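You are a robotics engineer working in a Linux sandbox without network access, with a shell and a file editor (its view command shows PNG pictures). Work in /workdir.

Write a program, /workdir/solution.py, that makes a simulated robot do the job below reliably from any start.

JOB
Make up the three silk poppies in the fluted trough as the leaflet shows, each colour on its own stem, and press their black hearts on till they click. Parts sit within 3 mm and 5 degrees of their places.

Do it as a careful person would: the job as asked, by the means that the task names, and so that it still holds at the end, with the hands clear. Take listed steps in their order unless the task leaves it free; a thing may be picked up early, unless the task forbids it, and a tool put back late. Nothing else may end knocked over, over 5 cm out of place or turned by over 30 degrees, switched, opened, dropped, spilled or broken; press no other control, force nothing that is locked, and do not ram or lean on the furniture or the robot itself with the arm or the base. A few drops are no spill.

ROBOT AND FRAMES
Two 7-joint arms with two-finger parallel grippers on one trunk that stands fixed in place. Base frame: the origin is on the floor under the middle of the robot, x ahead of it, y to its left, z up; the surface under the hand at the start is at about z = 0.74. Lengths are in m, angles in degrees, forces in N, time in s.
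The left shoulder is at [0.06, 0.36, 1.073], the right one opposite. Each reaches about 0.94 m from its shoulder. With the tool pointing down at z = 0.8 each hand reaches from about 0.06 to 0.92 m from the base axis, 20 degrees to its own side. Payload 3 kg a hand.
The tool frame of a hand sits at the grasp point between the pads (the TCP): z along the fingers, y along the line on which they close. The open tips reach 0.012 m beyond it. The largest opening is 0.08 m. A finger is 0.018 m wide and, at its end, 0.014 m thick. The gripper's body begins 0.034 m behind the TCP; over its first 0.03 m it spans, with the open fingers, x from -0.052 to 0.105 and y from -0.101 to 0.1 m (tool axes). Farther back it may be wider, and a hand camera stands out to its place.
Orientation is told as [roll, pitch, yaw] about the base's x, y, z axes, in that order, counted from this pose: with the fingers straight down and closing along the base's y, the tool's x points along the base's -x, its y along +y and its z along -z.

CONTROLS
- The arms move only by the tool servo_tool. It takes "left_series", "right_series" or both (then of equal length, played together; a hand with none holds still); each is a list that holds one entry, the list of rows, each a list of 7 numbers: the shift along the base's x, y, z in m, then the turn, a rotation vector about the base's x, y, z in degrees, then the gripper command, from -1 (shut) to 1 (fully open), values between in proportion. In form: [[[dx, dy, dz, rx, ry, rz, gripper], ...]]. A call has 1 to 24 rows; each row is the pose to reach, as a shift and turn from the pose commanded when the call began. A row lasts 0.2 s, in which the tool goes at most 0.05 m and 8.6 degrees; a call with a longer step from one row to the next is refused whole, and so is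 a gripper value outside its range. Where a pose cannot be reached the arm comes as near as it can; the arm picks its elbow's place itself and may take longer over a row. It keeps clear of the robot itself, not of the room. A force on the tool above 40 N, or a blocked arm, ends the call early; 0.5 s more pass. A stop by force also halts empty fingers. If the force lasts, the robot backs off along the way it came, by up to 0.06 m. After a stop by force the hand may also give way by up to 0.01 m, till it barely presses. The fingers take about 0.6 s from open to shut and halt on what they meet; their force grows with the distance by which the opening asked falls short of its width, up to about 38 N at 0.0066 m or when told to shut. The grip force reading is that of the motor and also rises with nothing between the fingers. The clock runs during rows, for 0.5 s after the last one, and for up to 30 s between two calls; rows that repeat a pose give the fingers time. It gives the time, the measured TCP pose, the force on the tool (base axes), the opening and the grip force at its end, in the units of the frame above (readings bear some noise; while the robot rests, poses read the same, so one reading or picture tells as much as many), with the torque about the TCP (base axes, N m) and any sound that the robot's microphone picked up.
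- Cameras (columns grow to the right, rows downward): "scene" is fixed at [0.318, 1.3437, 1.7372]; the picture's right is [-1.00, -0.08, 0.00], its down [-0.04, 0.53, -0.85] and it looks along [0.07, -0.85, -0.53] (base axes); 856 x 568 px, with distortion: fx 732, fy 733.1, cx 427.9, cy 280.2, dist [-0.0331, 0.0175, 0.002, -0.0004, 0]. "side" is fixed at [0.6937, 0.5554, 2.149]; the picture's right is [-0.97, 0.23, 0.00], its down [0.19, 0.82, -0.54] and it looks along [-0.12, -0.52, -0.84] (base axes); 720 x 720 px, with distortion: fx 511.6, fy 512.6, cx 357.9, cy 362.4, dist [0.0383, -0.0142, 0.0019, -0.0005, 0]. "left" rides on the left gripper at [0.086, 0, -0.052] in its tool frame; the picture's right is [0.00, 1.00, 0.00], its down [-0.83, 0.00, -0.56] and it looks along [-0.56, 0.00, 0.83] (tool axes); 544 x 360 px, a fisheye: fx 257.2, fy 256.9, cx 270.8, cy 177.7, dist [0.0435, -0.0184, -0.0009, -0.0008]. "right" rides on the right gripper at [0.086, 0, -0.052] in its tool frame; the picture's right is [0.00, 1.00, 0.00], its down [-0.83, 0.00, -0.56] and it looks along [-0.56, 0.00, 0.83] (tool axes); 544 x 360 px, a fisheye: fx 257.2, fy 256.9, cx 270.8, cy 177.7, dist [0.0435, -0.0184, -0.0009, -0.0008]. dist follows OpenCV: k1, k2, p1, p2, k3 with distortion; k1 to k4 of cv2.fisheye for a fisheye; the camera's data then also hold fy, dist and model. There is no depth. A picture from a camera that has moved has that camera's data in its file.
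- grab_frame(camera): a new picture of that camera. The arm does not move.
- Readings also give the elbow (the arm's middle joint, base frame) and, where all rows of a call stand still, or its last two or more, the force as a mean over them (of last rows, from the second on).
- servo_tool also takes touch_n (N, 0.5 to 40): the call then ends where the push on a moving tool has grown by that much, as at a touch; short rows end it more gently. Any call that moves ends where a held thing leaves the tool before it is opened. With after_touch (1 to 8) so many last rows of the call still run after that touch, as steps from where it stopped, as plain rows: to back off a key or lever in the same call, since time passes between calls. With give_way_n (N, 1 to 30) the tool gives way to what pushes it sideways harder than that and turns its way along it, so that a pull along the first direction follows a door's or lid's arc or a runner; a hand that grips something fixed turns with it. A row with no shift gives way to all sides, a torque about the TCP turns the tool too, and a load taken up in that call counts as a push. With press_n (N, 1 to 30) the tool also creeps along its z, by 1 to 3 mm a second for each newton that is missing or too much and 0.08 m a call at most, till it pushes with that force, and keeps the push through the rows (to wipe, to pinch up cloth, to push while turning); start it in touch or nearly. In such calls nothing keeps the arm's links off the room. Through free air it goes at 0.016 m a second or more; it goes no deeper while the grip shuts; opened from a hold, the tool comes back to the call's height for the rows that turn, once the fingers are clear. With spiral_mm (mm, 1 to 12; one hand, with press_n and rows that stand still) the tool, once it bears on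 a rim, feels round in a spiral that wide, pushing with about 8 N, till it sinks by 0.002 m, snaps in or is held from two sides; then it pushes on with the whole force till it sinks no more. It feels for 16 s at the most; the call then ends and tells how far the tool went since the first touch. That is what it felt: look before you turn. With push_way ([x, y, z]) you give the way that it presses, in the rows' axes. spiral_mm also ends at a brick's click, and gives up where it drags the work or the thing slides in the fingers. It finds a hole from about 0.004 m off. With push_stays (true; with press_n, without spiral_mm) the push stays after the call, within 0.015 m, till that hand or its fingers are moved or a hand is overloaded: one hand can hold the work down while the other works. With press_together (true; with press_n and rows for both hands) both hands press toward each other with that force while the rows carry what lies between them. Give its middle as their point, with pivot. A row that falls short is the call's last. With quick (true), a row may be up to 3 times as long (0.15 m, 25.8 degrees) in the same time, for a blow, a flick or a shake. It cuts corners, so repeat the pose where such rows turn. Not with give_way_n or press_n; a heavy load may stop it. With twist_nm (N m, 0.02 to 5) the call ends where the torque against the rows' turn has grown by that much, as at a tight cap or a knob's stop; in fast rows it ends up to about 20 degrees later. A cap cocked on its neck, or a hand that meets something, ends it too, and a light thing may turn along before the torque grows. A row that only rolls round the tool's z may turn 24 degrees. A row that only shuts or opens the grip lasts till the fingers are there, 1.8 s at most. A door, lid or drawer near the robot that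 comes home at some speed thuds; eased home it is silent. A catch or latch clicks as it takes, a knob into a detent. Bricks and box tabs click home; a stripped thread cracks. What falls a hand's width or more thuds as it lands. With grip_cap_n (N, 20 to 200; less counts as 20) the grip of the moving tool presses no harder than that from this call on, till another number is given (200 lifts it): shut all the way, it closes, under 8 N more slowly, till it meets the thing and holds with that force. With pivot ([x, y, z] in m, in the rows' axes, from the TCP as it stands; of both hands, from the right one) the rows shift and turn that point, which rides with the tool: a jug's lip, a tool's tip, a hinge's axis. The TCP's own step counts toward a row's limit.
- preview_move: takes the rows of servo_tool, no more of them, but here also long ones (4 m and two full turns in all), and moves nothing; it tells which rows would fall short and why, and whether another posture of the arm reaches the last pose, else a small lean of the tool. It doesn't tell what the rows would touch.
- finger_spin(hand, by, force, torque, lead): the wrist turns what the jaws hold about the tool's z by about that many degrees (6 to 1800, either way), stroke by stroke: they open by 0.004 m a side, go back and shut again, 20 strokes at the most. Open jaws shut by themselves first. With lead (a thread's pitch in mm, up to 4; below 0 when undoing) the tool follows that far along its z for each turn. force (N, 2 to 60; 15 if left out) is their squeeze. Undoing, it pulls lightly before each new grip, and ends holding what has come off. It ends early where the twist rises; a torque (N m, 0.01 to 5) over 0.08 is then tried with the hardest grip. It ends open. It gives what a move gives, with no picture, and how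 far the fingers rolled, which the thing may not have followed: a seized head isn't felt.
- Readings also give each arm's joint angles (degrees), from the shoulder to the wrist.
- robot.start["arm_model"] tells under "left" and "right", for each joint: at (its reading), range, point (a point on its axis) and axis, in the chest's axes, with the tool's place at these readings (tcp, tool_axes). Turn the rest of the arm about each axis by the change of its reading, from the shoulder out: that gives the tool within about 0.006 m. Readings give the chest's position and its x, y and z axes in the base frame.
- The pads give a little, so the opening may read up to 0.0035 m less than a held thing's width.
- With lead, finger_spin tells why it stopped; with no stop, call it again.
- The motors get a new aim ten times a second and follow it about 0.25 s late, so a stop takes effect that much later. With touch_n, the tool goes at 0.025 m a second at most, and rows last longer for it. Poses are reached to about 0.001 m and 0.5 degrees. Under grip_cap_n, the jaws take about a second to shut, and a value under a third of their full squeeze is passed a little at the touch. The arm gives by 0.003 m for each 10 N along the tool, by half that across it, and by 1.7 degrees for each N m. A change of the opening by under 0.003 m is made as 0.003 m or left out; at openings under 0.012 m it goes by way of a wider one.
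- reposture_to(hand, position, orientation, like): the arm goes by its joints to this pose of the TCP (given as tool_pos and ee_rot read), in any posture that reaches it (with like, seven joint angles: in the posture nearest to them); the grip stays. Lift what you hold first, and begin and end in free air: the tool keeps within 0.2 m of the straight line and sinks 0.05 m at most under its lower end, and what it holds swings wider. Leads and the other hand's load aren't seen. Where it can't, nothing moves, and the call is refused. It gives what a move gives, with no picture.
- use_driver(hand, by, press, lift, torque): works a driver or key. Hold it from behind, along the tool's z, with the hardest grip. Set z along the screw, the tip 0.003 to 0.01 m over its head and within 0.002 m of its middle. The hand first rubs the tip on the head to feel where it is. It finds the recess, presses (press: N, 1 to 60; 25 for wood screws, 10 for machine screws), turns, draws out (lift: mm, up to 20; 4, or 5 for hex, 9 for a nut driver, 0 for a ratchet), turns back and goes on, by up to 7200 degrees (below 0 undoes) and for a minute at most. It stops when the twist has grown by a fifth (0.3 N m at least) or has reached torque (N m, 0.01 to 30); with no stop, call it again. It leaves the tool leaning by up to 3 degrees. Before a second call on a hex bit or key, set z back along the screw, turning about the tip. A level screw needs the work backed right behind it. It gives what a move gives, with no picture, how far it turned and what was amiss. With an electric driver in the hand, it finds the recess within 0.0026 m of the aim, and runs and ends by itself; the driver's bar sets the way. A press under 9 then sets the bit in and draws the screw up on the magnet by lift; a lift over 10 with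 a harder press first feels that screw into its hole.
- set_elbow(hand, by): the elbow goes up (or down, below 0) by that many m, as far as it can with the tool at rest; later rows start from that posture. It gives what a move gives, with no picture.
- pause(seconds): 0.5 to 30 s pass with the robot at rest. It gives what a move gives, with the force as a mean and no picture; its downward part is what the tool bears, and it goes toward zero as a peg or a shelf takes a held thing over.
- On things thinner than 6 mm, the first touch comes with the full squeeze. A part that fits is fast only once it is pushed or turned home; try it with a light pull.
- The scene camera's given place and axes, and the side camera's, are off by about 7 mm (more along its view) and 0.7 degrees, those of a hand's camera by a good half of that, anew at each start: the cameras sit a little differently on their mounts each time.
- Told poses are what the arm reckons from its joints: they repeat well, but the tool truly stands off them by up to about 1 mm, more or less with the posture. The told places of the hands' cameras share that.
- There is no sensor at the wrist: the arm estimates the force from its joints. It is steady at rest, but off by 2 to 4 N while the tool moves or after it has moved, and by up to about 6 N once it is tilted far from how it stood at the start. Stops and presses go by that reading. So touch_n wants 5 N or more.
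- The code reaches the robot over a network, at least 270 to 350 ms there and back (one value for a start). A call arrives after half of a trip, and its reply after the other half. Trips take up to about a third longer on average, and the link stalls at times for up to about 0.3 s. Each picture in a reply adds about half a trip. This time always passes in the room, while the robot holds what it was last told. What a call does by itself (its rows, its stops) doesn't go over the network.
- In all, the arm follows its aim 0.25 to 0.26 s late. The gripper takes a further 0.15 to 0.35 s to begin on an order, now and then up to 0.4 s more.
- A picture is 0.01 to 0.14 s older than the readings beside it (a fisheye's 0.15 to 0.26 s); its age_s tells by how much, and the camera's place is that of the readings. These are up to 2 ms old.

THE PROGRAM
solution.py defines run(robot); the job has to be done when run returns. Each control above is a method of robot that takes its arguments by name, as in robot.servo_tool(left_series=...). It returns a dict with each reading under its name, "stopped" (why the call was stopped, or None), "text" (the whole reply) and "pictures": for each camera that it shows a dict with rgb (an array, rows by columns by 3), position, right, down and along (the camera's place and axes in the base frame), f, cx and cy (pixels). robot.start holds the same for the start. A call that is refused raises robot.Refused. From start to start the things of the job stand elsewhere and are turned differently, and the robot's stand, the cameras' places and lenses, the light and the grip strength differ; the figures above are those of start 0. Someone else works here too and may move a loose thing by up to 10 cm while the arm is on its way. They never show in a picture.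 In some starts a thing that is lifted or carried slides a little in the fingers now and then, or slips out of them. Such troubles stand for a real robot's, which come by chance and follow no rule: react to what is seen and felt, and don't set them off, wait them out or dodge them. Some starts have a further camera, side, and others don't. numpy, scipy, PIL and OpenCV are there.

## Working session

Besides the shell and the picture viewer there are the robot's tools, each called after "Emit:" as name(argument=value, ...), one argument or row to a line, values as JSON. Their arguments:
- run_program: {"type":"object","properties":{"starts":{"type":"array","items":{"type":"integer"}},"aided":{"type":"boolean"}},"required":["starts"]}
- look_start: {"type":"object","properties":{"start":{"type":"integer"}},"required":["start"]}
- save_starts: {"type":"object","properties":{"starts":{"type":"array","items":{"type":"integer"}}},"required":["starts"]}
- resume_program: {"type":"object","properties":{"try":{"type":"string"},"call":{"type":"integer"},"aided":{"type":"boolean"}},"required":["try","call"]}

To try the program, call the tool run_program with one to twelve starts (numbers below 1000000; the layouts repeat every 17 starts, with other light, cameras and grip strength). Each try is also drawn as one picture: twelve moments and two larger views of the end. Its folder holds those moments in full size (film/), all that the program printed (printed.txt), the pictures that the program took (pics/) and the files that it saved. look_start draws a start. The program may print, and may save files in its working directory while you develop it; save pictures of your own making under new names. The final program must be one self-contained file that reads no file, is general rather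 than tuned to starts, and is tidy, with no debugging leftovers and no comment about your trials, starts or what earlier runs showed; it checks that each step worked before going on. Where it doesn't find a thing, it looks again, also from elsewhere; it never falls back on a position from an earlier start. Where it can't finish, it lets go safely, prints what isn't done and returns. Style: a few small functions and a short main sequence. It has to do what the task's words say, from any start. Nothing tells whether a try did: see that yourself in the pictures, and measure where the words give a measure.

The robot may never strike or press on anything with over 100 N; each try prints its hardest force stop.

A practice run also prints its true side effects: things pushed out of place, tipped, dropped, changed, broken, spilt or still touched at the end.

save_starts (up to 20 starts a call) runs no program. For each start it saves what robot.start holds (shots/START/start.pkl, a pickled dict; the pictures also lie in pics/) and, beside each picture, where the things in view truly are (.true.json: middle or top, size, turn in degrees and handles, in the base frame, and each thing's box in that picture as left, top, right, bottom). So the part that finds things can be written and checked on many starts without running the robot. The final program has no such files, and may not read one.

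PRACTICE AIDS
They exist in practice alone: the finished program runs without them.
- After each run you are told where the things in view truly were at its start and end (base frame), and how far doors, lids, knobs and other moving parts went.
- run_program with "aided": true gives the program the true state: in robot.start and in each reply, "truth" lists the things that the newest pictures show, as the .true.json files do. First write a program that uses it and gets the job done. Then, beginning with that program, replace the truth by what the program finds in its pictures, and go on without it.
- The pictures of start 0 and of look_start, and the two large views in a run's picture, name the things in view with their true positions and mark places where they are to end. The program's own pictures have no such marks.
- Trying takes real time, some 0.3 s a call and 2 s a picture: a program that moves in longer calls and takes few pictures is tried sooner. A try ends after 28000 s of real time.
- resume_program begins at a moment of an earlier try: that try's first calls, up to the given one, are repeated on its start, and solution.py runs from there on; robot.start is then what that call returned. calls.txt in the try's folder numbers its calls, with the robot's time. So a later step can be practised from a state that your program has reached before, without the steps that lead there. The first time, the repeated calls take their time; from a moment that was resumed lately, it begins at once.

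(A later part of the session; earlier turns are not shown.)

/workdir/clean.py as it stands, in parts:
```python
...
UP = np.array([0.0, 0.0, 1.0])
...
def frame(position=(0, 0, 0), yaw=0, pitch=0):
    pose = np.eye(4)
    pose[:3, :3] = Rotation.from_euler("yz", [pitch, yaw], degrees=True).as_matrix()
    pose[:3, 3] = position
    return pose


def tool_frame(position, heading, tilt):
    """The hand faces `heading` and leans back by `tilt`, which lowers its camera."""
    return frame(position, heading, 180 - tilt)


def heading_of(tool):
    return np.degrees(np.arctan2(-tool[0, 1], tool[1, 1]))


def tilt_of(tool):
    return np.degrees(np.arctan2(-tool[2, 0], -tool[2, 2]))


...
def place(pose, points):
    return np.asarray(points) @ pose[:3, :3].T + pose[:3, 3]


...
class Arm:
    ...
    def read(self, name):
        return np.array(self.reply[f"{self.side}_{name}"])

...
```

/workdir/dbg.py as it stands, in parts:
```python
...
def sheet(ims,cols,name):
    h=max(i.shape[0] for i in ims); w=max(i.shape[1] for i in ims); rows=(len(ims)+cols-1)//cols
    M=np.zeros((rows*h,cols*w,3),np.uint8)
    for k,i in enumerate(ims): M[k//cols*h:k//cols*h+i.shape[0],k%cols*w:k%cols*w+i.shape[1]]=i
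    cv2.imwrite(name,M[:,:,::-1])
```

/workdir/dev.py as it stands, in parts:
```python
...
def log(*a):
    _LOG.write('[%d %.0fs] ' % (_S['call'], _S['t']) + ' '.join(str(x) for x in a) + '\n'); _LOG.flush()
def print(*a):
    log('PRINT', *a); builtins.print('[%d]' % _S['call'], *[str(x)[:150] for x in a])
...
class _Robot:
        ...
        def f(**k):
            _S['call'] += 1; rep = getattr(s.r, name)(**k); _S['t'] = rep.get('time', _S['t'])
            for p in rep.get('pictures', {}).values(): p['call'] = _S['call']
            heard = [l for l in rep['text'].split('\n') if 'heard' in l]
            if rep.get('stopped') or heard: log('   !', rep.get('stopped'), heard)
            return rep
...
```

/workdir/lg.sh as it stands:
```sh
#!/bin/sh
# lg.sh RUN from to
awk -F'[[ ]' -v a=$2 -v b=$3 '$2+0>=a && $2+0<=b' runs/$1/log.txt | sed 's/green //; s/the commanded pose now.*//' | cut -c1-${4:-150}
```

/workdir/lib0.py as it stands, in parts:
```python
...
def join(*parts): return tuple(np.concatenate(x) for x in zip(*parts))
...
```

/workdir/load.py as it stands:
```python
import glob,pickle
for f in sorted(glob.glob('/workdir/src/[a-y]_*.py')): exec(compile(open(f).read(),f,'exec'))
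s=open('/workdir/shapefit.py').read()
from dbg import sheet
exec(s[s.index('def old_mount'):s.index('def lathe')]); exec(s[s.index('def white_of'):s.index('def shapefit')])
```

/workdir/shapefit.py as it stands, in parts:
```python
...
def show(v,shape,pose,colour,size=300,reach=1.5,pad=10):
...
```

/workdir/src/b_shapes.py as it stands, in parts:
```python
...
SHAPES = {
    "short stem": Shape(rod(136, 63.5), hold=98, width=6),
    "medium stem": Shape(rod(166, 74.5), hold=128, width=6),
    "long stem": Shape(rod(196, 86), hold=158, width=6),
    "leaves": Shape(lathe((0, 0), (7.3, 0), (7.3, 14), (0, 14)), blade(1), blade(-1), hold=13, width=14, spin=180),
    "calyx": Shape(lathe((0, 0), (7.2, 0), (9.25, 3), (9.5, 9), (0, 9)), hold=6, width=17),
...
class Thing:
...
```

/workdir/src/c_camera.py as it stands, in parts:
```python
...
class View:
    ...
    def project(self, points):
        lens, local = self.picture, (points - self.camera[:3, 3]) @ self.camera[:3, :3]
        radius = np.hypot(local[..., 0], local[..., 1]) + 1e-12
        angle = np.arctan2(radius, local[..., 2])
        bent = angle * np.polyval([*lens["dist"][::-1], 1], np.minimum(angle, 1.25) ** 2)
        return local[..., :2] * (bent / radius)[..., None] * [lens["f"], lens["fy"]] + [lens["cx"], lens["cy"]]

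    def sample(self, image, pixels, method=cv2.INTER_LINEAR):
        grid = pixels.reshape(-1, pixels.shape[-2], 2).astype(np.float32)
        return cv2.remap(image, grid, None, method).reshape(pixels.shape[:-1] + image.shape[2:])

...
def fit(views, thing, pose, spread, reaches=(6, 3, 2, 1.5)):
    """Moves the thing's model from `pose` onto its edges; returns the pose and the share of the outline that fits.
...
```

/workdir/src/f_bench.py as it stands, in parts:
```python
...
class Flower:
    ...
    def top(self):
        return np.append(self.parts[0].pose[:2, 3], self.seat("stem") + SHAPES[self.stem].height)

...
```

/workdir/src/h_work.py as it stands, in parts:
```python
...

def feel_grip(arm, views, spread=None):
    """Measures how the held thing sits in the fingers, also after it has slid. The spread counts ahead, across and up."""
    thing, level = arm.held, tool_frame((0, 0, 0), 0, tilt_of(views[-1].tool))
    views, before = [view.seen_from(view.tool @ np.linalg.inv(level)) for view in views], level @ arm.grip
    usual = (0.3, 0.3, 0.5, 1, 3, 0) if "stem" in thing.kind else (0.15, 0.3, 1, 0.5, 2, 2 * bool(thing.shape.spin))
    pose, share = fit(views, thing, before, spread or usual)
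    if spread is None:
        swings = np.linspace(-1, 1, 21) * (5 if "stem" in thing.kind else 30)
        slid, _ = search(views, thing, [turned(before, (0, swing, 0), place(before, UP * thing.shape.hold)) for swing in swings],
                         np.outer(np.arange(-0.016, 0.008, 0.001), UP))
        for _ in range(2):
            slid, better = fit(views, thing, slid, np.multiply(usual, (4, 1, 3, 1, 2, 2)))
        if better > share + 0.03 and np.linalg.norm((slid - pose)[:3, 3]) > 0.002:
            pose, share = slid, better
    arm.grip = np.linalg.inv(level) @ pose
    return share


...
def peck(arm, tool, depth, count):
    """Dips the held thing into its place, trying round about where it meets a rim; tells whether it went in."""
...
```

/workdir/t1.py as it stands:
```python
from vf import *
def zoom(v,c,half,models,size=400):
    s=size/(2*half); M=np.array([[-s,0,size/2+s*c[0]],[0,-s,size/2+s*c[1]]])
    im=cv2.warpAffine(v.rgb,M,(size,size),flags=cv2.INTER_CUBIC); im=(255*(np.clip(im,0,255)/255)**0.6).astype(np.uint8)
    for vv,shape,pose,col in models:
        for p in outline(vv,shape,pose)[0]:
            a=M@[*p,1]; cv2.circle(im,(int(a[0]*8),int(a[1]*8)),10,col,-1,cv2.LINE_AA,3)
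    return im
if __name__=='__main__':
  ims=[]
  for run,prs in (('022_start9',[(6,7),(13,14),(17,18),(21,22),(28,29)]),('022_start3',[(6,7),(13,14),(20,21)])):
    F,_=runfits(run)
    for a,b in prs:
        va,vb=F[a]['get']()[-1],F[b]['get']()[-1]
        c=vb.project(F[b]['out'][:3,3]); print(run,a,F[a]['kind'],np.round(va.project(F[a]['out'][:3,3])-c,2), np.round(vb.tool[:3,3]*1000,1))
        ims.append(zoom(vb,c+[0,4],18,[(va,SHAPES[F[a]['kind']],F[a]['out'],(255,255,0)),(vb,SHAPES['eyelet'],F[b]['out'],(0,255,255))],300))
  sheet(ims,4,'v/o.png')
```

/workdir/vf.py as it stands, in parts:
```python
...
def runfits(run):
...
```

View /workdir/v/o.png

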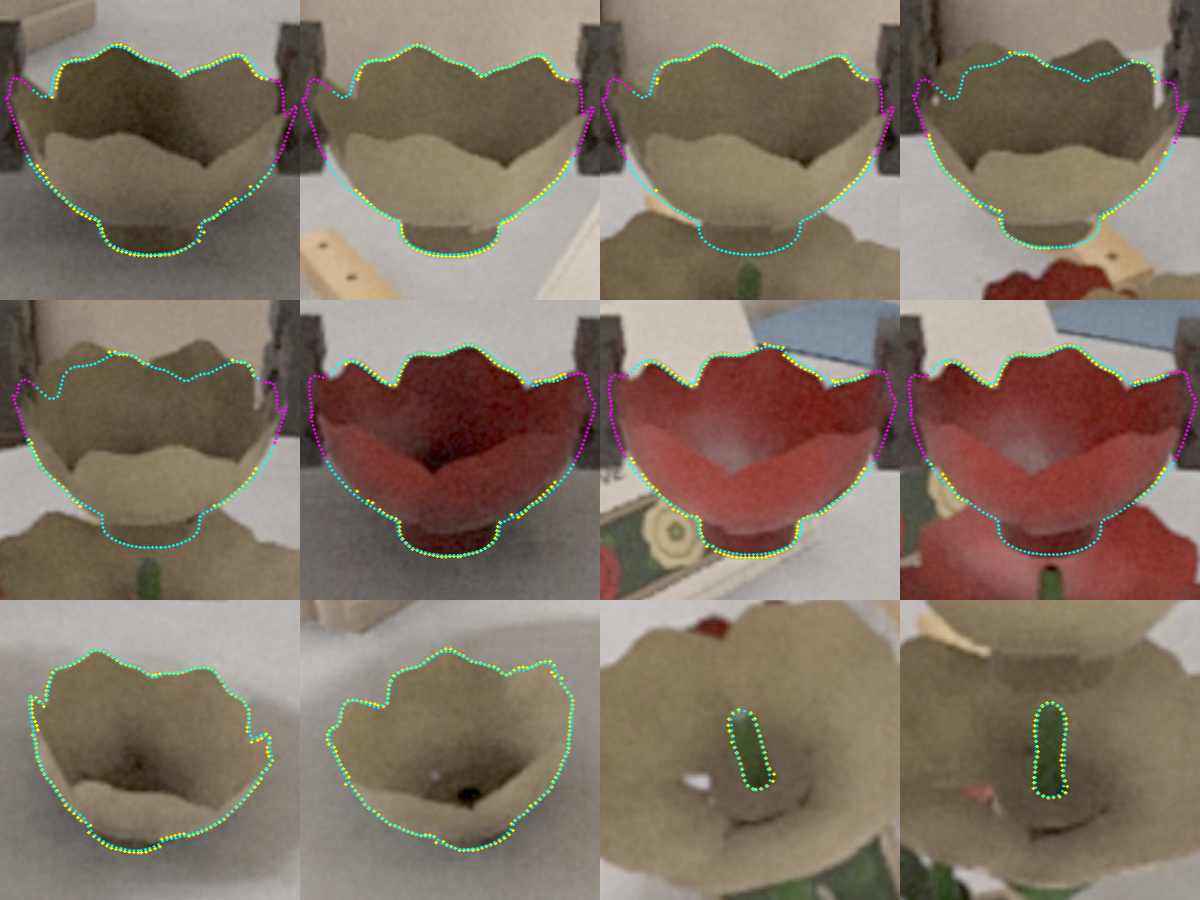

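```bash
cd /workdir && cat > ev.py <<'E'
from vf import *
from scipy.stats import norm
import ast
OLD=[(0, 0), (1.2, 0), (-1.2, 0), (0, 1.1), (0, -1.1), (2.4, 0), (-2.4, 0), (1.3, 1.3), (-1.3, 1.3), (-1.3, -1.3), (1.3, -1.3)]
rows=[]
for run in sys.argv[1:]:
    F,name=runfits(run); L=open('runs/%s/log.txt'%run).read().split('\n'); lags=[]; seen=set()
    for l in L:
        if ' lag ' in l: lags.append(float(l.split('lag')[1].split()[0]))
        if 'PECK' not in l: continue
        call=int(l[1:].split()[0]); lg,lags=lags,[]
        G=[f for f in F if f['call']<call]
        m=G[-1]; kind=[f for f in G if f['who']=='feel_grip'][-1]['kind']
        if 'stem' in kind or kind=='leaves': continue
        gp=[f for f in G if f['who']=='feel_grip' and len(f['views'])==1][-1]
        if gp['call'] in seen: continue
        seen.add(gp['call'])
        pk=[f for f in G if f['who']=='locate' and f['kind']==kind]; pk=max([f for f in pk if f['call']==pk[-1]['call']],key=lambda f:f['share'])
        gl=[l2 for l2 in L if ' grip ' in l2 and int(l2[1:].split()[0])==m['call']][-1]
        foot=np.array(ast.literal_eval(gl[gl.index('[',5):gl.index(']',12+gl.index('[',5))+1]))/1000
        T=Thing(kind,pk['colour']); tool=gp['views'][0]['tool']; hp=heading_of(tool); hm=heading_of(m['views'][-1]['tool'])
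        # grip x as used, taken before the tool is set upright
        g3=[f for f in G if f['who']=='feel_grip' and f['call']==m['call']][0]
        tilt_p=tilt_of(tool); tilt_m=tilt_of(m['views'][-1]['tool'])
        def footin(p):
            g=np.linalg.inv(tool)@p; return (tool_frame((0,0,0),0,tilt_p)@g)[:3,3]
        R=frame(yaw=-hm)[:3,:3]; pv,mv=pk['get'](),m['get'](); Tm=Thing(m['kind'],'green'); ztip=round((m['out'][2,3]-.894)/.03)*.03+.894
        def pick(z):
            p=pk['out'].copy()
            if z: p[2,3]=.74
            for _ in range(2): p,_s=fit(pv,T,p,(3,3,z or 3,0,0,6*bool(T.shape.spin)),(3,2,1.5)); p[2,3]=.74 if z and _==0 else p[2,3]
            return p
        def tipf(z,n):
            p=m['out'].copy()
            if z: p[2,3]=ztip
            return fit(mv[:n],Tm,p,(3,3,z or 3,0,0,0),(3,2,1.5))[0]
        out={}
        for nm,zp,zt,n in (('stereo3',0,0,3),('stereo2',0,0,2),('fixed3',.01,.01,3),('fixed2',.01,.01,2),('tip.3',0,.3,3),('both.15',.1,.3,2)):
            out[nm]=1000*((R@(tipf(zt,n)-m['out'])[:3,3])[0]-(footin(pick(zp))[0]-foot[0]))
        ok=[x<(2.3 if kind=='heart' else 1.9) for x in lg]
        t=np.arange(-6,6,.05); like=np.ones_like(t)
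        for (a,b),o in zip(OLD,ok):
            if b: continue
            ins=norm.cdf((1.0-abs(t-a))/.2)*.94+.02; like*=ins if o else 1-ins
        rows.append((run,kind,out,like)); print(run[4:],kind,''.join('o' if o else 'x' for o in ok),' '.join('%s %.1f'%kv for kv in out.items()),'z %.1f %.1f'%(pk['out'][2,3]*1000-740,1000*(m['out'][2,3]-ztip)),flush=True)
t=np.arange(-6,6,.05)
for nm in ['used']+list(rows[0][2]):
    best=max((sum(np.log((norm.pdf(t,r[2].get(nm,0)+mu,sd)*r[3]).sum()*.05) for r in rows),mu,sd) for mu in np.arange(-2,2,.1) for sd in np.arange(.2,2,.1))
    print(nm,np.round(best,2))
E
OMP_NUM_THREADS=1 python3 ev.py 023_start9 023_start3 023_start1
```

```text
start9 calyx o stereo3 0.1 stereo2 0.1 fixed3 0.3 fixed2 0.3 tip.3 0.0 both.15 0.3 z -0.2 -0.4
start9 calyx o stereo3 0.2 stereo2 0.1 fixed3 1.2 fixed2 1.2 tip.3 0.1 both.15 1.0 z -0.9 -0.3
start9 calyx o stereo3 0.0 stereo2 -0.0 fixed3 0.5 fixed2 0.5 tip.3 -0.1 both.15 0.3 z -0.4 -1.0
start9 ring xo stereo3 -1.4 stereo2 -1.4 fixed3 -1.3 fixed2 -1.3 tip.3 -1.7 both.15 -1.3 z -0.5 -0.6
start9 ring xxxxo stereo3 -0.4 stereo2 -0.3 fixed3 -2.3 fixed2 -2.2 tip.3 -0.8 both.15 -1.3 z 0.6 -1.5
start9 ring o stereo3 -0.6 stereo2 -0.5 fixed3 -3.7 fixed2 -3.5 tip.3 -1.3 both.15 -2.6 z 1.3 -1.3
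start9 cup o stereo3 0.3 stereo2 0.2 fixed3 -0.1 fixed2 0.2 tip.3 -0.1 both.15 0.2 z -0.4 -0.9
start9 cup xxxxx stereo3 1.7 stereo2 1.6 fixed3 1.7 fixed2 1.9 tip.3 1.2 both.15 1.8 z -0.6 -0.9
start9 cup xxo stereo3 0.0 stereo2 0.1 fixed3 -0.7 fixed2 -0.7 tip.3 -0.8 both.15 -0.6 z -0.3 -1.4
start9 heart o stereo3 0.3 stereo2 0.5 fixed3 0.2 fixed2 0.4 tip.3 -0.1 both.15 0.6 z -0.7 -0.5
start3 calyx xxo stereo3 0.1 stereo2 0.1 fixed3 -0.3 fixed2 -0.3 tip.3 0.0 both.15 -0.2 z 0.3 -0.6
start3 calyx o stereo3 0.1 stereo2 0.1 fixed3 0.5 fixed2 0.5 tip.3 0.1 both.15 0.5 z -0.4 -1.2
start3 calyx o stereo3 0.2 stereo2 0.2 fixed3 0.2 fixed2 0.2 tip.3 0.2 both.15 0.2 z -0.8 -0.3
start3 ring o stereo3 -0.4 stereo2 -0.4 fixed3 -1.4 fixed2 -1.5 tip.3 -1.1 both.15 -0.9 z -0.2 -1.8
start3 ring o stereo3 -0.3 stereo2 -0.4 fixed3 -1.2 fixed2 0.4 tip.3 -1.9 both.15 -1.0 z -0.8 -2.6
start3 ring o stereo3 -0.3 stereo2 -0.9 fixed3 -0.4 fixed2 -0.2 tip.3 -1.2 both.15 -0.4 z -0.6 -1.5
start3 cup o stereo3 0.4 stereo2 0.4 fixed3 1.0 fixed2 1.1 tip.3 -0.6 both.15 0.6 z -0.7 -1.9
start3 cup o stereo3 0.3 stereo2 0.2 fixed3 0.4 fixed2 0.5 tip.3 -0.1 both.15 0.3 z -0.5 -1.1
start3 cup o stereo3 0.0 stereo2 0.4 fixed3 -0.3 fixed2 0.2 tip.3 -0.3 both.15 0.2 z -0.1 -0.6
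start3 heart oxoox stereo3 0.0 stereo2 0.1 fixed3 1.7 fixed2 1.8 tip.3 0.0 both.15 1.6 z -1.6 -1.9
start1 calyx o stereo3 0.3 stereo2 0.3 fixed3 1.9 fixed2 1.9 tip.3 0.2 both.15 1.7 z -1.3 -1.2
start1 calyx o stereo3 0.1 stereo2 0.1 fixed3 0.2 fixed2 0.2 tip.3 0.1 both.15 0.2 z -0.1 -0.2
start1 calyx xxo stereo3 -0.1 stereo2 -0.1 fixed3 -0.7 fixed2 -0.6 tip.3 -0.2 both.15 -0.5 z 0.4 -0.4
start1 ring xxo stereo3 -0.0 stereo2 -0.3 fixed3 -2.3 fixed2 -2.2 tip.3 -1.6 both.15 -2.0 z -0.0 -2.2
start1 ring o stereo3 -0.0 stereo2 0.0 fixed3 -1.6 fixed2 -1.5 tip.3 -0.6 both.15 -0.9 z 0.3 -1.4
start1 ring o stereo3 -0.6 stereo2 -0.6 fixed3 -2.8 fixed2 -2.6 tip.3 -0.7 both.15 -2.1 z 1.1 -0.7
start1 cup xo stereo3 0.3 stereo2 0.3 fixed3 1.1 fixed2 1.3 tip.3 0.1 both.15 1.2 z -0.9 -0.4
start1 cup o stereo3 0.0 stereo2 0.2 fixed3 -0.6 fixed2 0.3 tip.3 -0.6 both.15 0.0 z -0.3 -1.1
start1 cup xxo stereo3 0.2 stereo2 0.2 fixed3 0.2 fixed2 0.4 tip.3 -0.6 both.15 0.1 z -0.6 -1.4
start1 heart o stereo3 0.2 stereo2 0.3 fixed3 0.1 fixed2 0.2 tip.3 -0.3 both.15 0.2 z -0.8 -0.7
used [-28.51  -0.3    0.9 ]
stereo3 [-28.01  -0.4    0.8 ]
stereo2 [-28.4  -0.4   0.8]
fixed3 [-35.7  -0.1   1.2]
fixed2 [-34.67  -0.4    1.  ]
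tip.3 [-29.62   0.1    0.8 ]
both.15 [-32.39  -0.2    1.  ]
```

```bash
cd /workdir
cat > t2.py <<'E'
from t1 import *
ims=[]
for run,call in (('023_start3',450),('023_start9',181),('023_start3',273),('023_start1',491),('023_start9',556),('023_start9',552)):
    F,name=runfits(run); f=[f for f in F if f['call']==call][-1]; print(run,call,f['kind'],f['share'],np.round(f['out'][:3,3],4))
    for v in f['get'](): ims.append(show(v,SHAPES[f['kind']],f['out'],f['colour'],300,pad=45))
sheet(ims,4,'v/o.png')
E
python3 t2.py; ./lg.sh 023_start3 250 292 | grep -v lag | cut -c1-250
```

```text
023_start3 450 tip for cup 0.2602739726027397 [0.7483 0.0372 0.8921]
023_start9 181 calyx 0.0 [0.605  0.0252 0.7365]
023_start3 273 calyx 0.0 [0.6543 0.1639 0.7366]
023_start1 491 heart 0.10126582278481013 [ 0.8119 -0.1264  0.9219]
023_start9 556 heart 0.1780821917808219 [ 0.7031 -0.1151  0.917 ]
023_start9 552 heart 0.375 [ 0.6938 -0.1173  0.9181]
[253 484s]   grip calyx 1 [0.5, -0.1, -13.3] rot[-0.0, 0.0, -12.4] d [0.1, -0.1, 0.1] share 0.87 gap 17.2
[254 486s]  DROP [733.6, -46.1, 930.0] y-45.5 l0.0 h-33 t5 room 22
[258 491s]   grip calyx 2 [0.5, -0.1, -13.3] rot[-0.0, 0.6, -12.4] d [-0.1, 0.0, 0.1] share 0.91 gap 17.2
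[258 491s]   locate tip for calyx 2 [731.6, -45.9, 952.6] y0.0 l0.0 d [-2.0, 0.2, -1.4] share 0.91
[260 494s]   grip calyx 3 [0.6, -0.1, -13.3] rot[-0.1, 0.2, -12.4] d [0.0, -0.0, -0.0] share 0.90 gap 17.2
[260 494s]   locate tip for calyx 3 [731.6, -45.9, 952.8] y0.0 l0.0 d [-1.9, 0.2, -1.2] share 0.90
[263 498s]   PECK calyx [0, 0]
[267 504s]   SEAT calyx [732.6, -45.9, 925.3] y-45.5 l0.1 d [1.0, 0.1, -1.7] score 0.78 share 0.86 yaw err -0.0
[267 504s] PICK calyx right [670.0, 179.6, 739.6] y-0.2 l0.0 h76 t15 room 23
[273 526s] PRINT red poppy, calyx: the calyx is not where it was
[288 551s] SURVEY trough [728.5, -46.1, 740.0] y-101.5 l0.0 | calyx [722.5, 148.3, 739.2] y0.3 l0.0; blue ring [777.2, -240.4, 739.4] y38.0 l0.0; crea
[288 551s] PICK calyx left [722.5, 148.3, 739.2] y0.3 l0.0 h-108 t15 room 22
[292 574s]   locate calyx 2 [724.9, 148.8, 739.2] y0.3 l0.0 d [2.4, 0.4, -0.0] share 0.65
```

View /workdir/v/o.png

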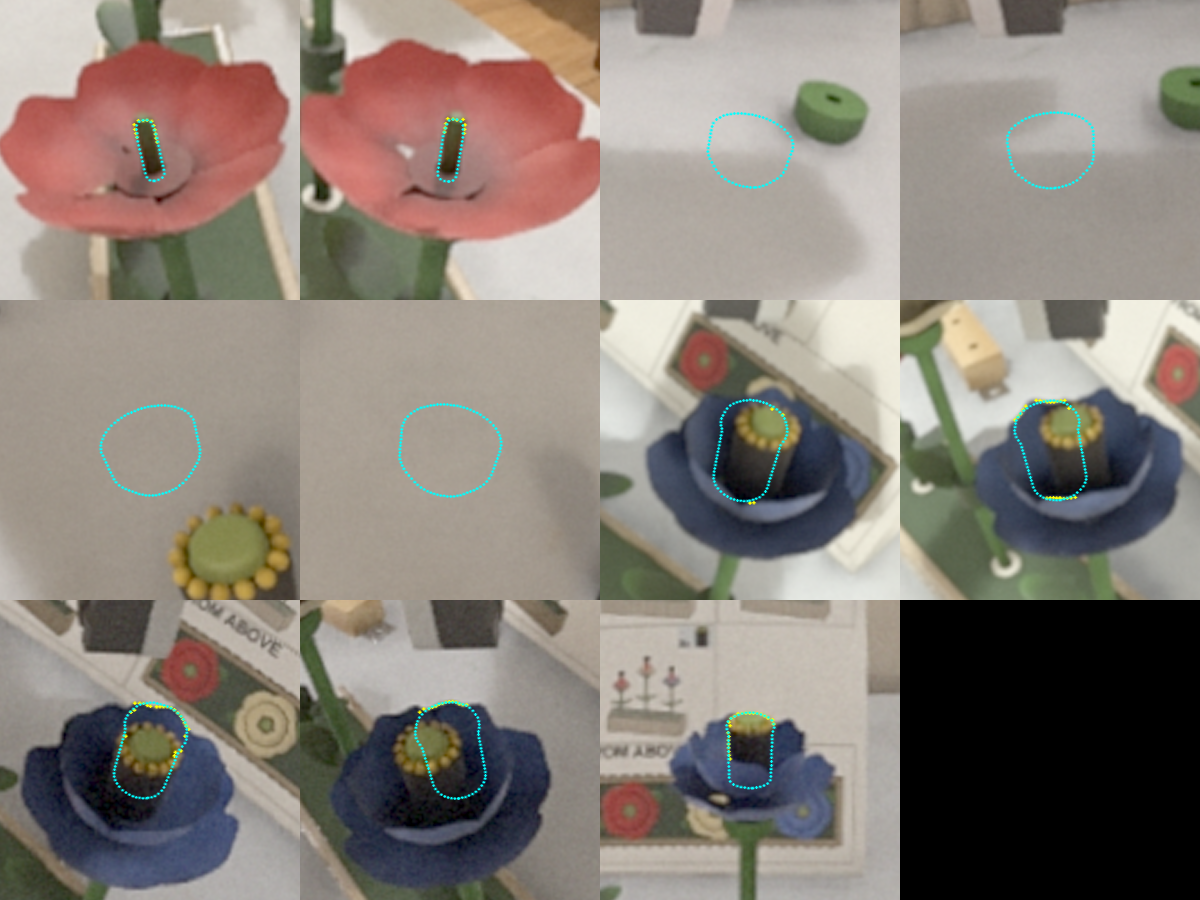

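```bash
cd /workdir && cat > t2.py <<'E'
from t1 import *
def sh(v,P):
    s=np.log((cv2.GaussianBlur(v.rgb,(0,0),.9)+4)/(v.white+4)).astype(np.float32); q=v.sample(s,v.project(P)[None])[0]
    return np.round(np.median(np.c_[q[:,0]-q[:,1],q[:,2]-q[:,1],q.mean(1)],0),2).tolist()
a=np.linspace(0,6.28,16); circ=np.c_[np.cos(a),np.sin(a),0*a]
for run in ('023_start3','023_start9','023_start1'):
    F,name=runfits(run); seen=0
    for f in F:
        if f['kind'] in('tip for cup','tip for heart') and len(f['views'])==2 and (f['share']>.4 or f['call']==450):
            v=f['get']()[0]; top=f['out'][:3,3]; side=v.camera[:3,0]
            ax=top-np.outer(np.linspace(.002,.007,6),UP)
            print(run[4:],f['call'],f['kind'],round(top[2],2),'tip',sh(v,ax),'beside',sh(v,np.r_[ax+side*.004,ax-side*.004]))
        if f['kind']=='heart' and f['who']=='locate' and f['share']>.7 and not seen:
            seen=1; v=f['get']()[0]; print(' beads',sh(v,place(f['out'],circ*.0065+UP*.0205)),'dome',sh(v,place(f['out'],circ*.002+UP*.0228)))
E
python3 t2.py
```

```text
start3 391 tip for cup 0.92 tip [-0.2800000011920929, -0.5899999737739563, -1.3600000143051147] beside [-0.15000000596046448, 0.3700000047683716, -1.3899999856948853]
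start3 413 tip for cup 0.95 tip [-0.27000001072883606, -0.6899999976158142, -1.340000033378601] beside [0.10000000149011612, -0.2800000011920929, -0.3400000035762787]
start3 450 tip for cup 0.89 tip [0.12999999523162842, -0.6399999856948853, -1.9600000381469727] beside [0.46000000834465027, -0.009999999776482582, -0.7599999904632568]
start3 468 tip for cup 0.89 tip [0.009999999776482582, -0.6700000166893005, -1.7699999809265137] beside [0.44999998807907104, -0.019999999552965164, -0.6600000262260437]
 beads [0.23000000417232513, -0.7900000214576721, -0.8899999856948853] dome [-0.03999999910593033, -0.7599999904632568, -0.9200000166893005]
start3 491 tip for heart 0.92 tip [-0.3799999952316284, -0.49000000953674316, -1.5399999618530273] beside [-0.12999999523162842, 0.3400000035762787, -1.2799999713897705]
start3 512 tip for heart 0.92 tip [-0.2800000011920929, -0.699999988079071, -2.1500000953674316] beside [-0.029999999329447746, 0.33000001311302185, -2.690000057220459]
start3 566 tip for heart 0.92 tip [-0.33000001311302185, -0.6299999952316284, -2.119999885559082] beside [-0.029999999329447746, 0.3700000047683716, -2.8399999141693115]
start9 396 tip for cup 0.92 tip [-0.3100000023841858, -0.5099999904632568, -1.7999999523162842] beside [-0.10999999940395355, 0.41999998688697815, -1.690000057220459]
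start9 418 tip for cup 0.95 tip [-0.28999999165534973, -0.8299999833106995, -1.690000057220459] beside [0.1599999964237213, -0.4099999964237213, -1.3600000143051147]
start9 439 tip for cup 0.95 tip [-0.23999999463558197, -0.7200000286102295, -1.649999976158142] beside [0.15000000596046448, -0.3400000035762787, -1.1299999952316284]
start9 493 tip for cup 0.95 tip [-0.27000001072883606, -0.7400000095367432, -1.7400000095367432] beside [0.1599999964237213, -0.38999998569488525, -1.2799999713897705]
start9 516 tip for cup 0.89 tip [-0.28999999165534973, -0.7699999809265137, -1.5] beside [0.8899999856948853, -0.1599999964237213, -1.5099999904632568]
 beads [0.23000000417232513, -0.8399999737739563, -1.059999942779541] dome [-0.05999999865889549, -0.6899999976158142, -0.9399999976158142]
start9 544 tip for heart 0.92 tip [-0.3700000047683716, -0.3700000047683716, -2.4600000381469727] beside [-0.14000000059604645, 0.4000000059604645, -2.240000009536743]
start1 404 tip for cup 0.92 tip [-0.28999999165534973, -0.5699999928474426, -1.649999976158142] beside [-0.14000000059604645, 0.3499999940395355, -1.5499999523162842]
start1 429 tip for cup 0.95 tip [-0.25999999046325684, -0.6700000166893005, -1.7599999904632568] beside [0.14000000059604645, -0.3400000035762787, -1.0399999618530273]
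start1 451 tip for cup 0.89 tip [-0.11999999731779099, -0.6299999952316284, -1.9700000286102295] beside [0.9599999785423279, -0.12999999523162842, -1.659999966621399]
 beads [0.2199999988079071, -0.6800000071525574, -0.9900000095367432] dome [-0.07999999821186066, -0.6899999976158142, -0.9800000190734863]
start1 479 tip for heart 0.92 tip [-0.2199999988079071, -0.10000000149011612, -3.3299999237060547] beside [-0.03999999910593033, 0.4099999964237213, -2.9000000953674316]
```

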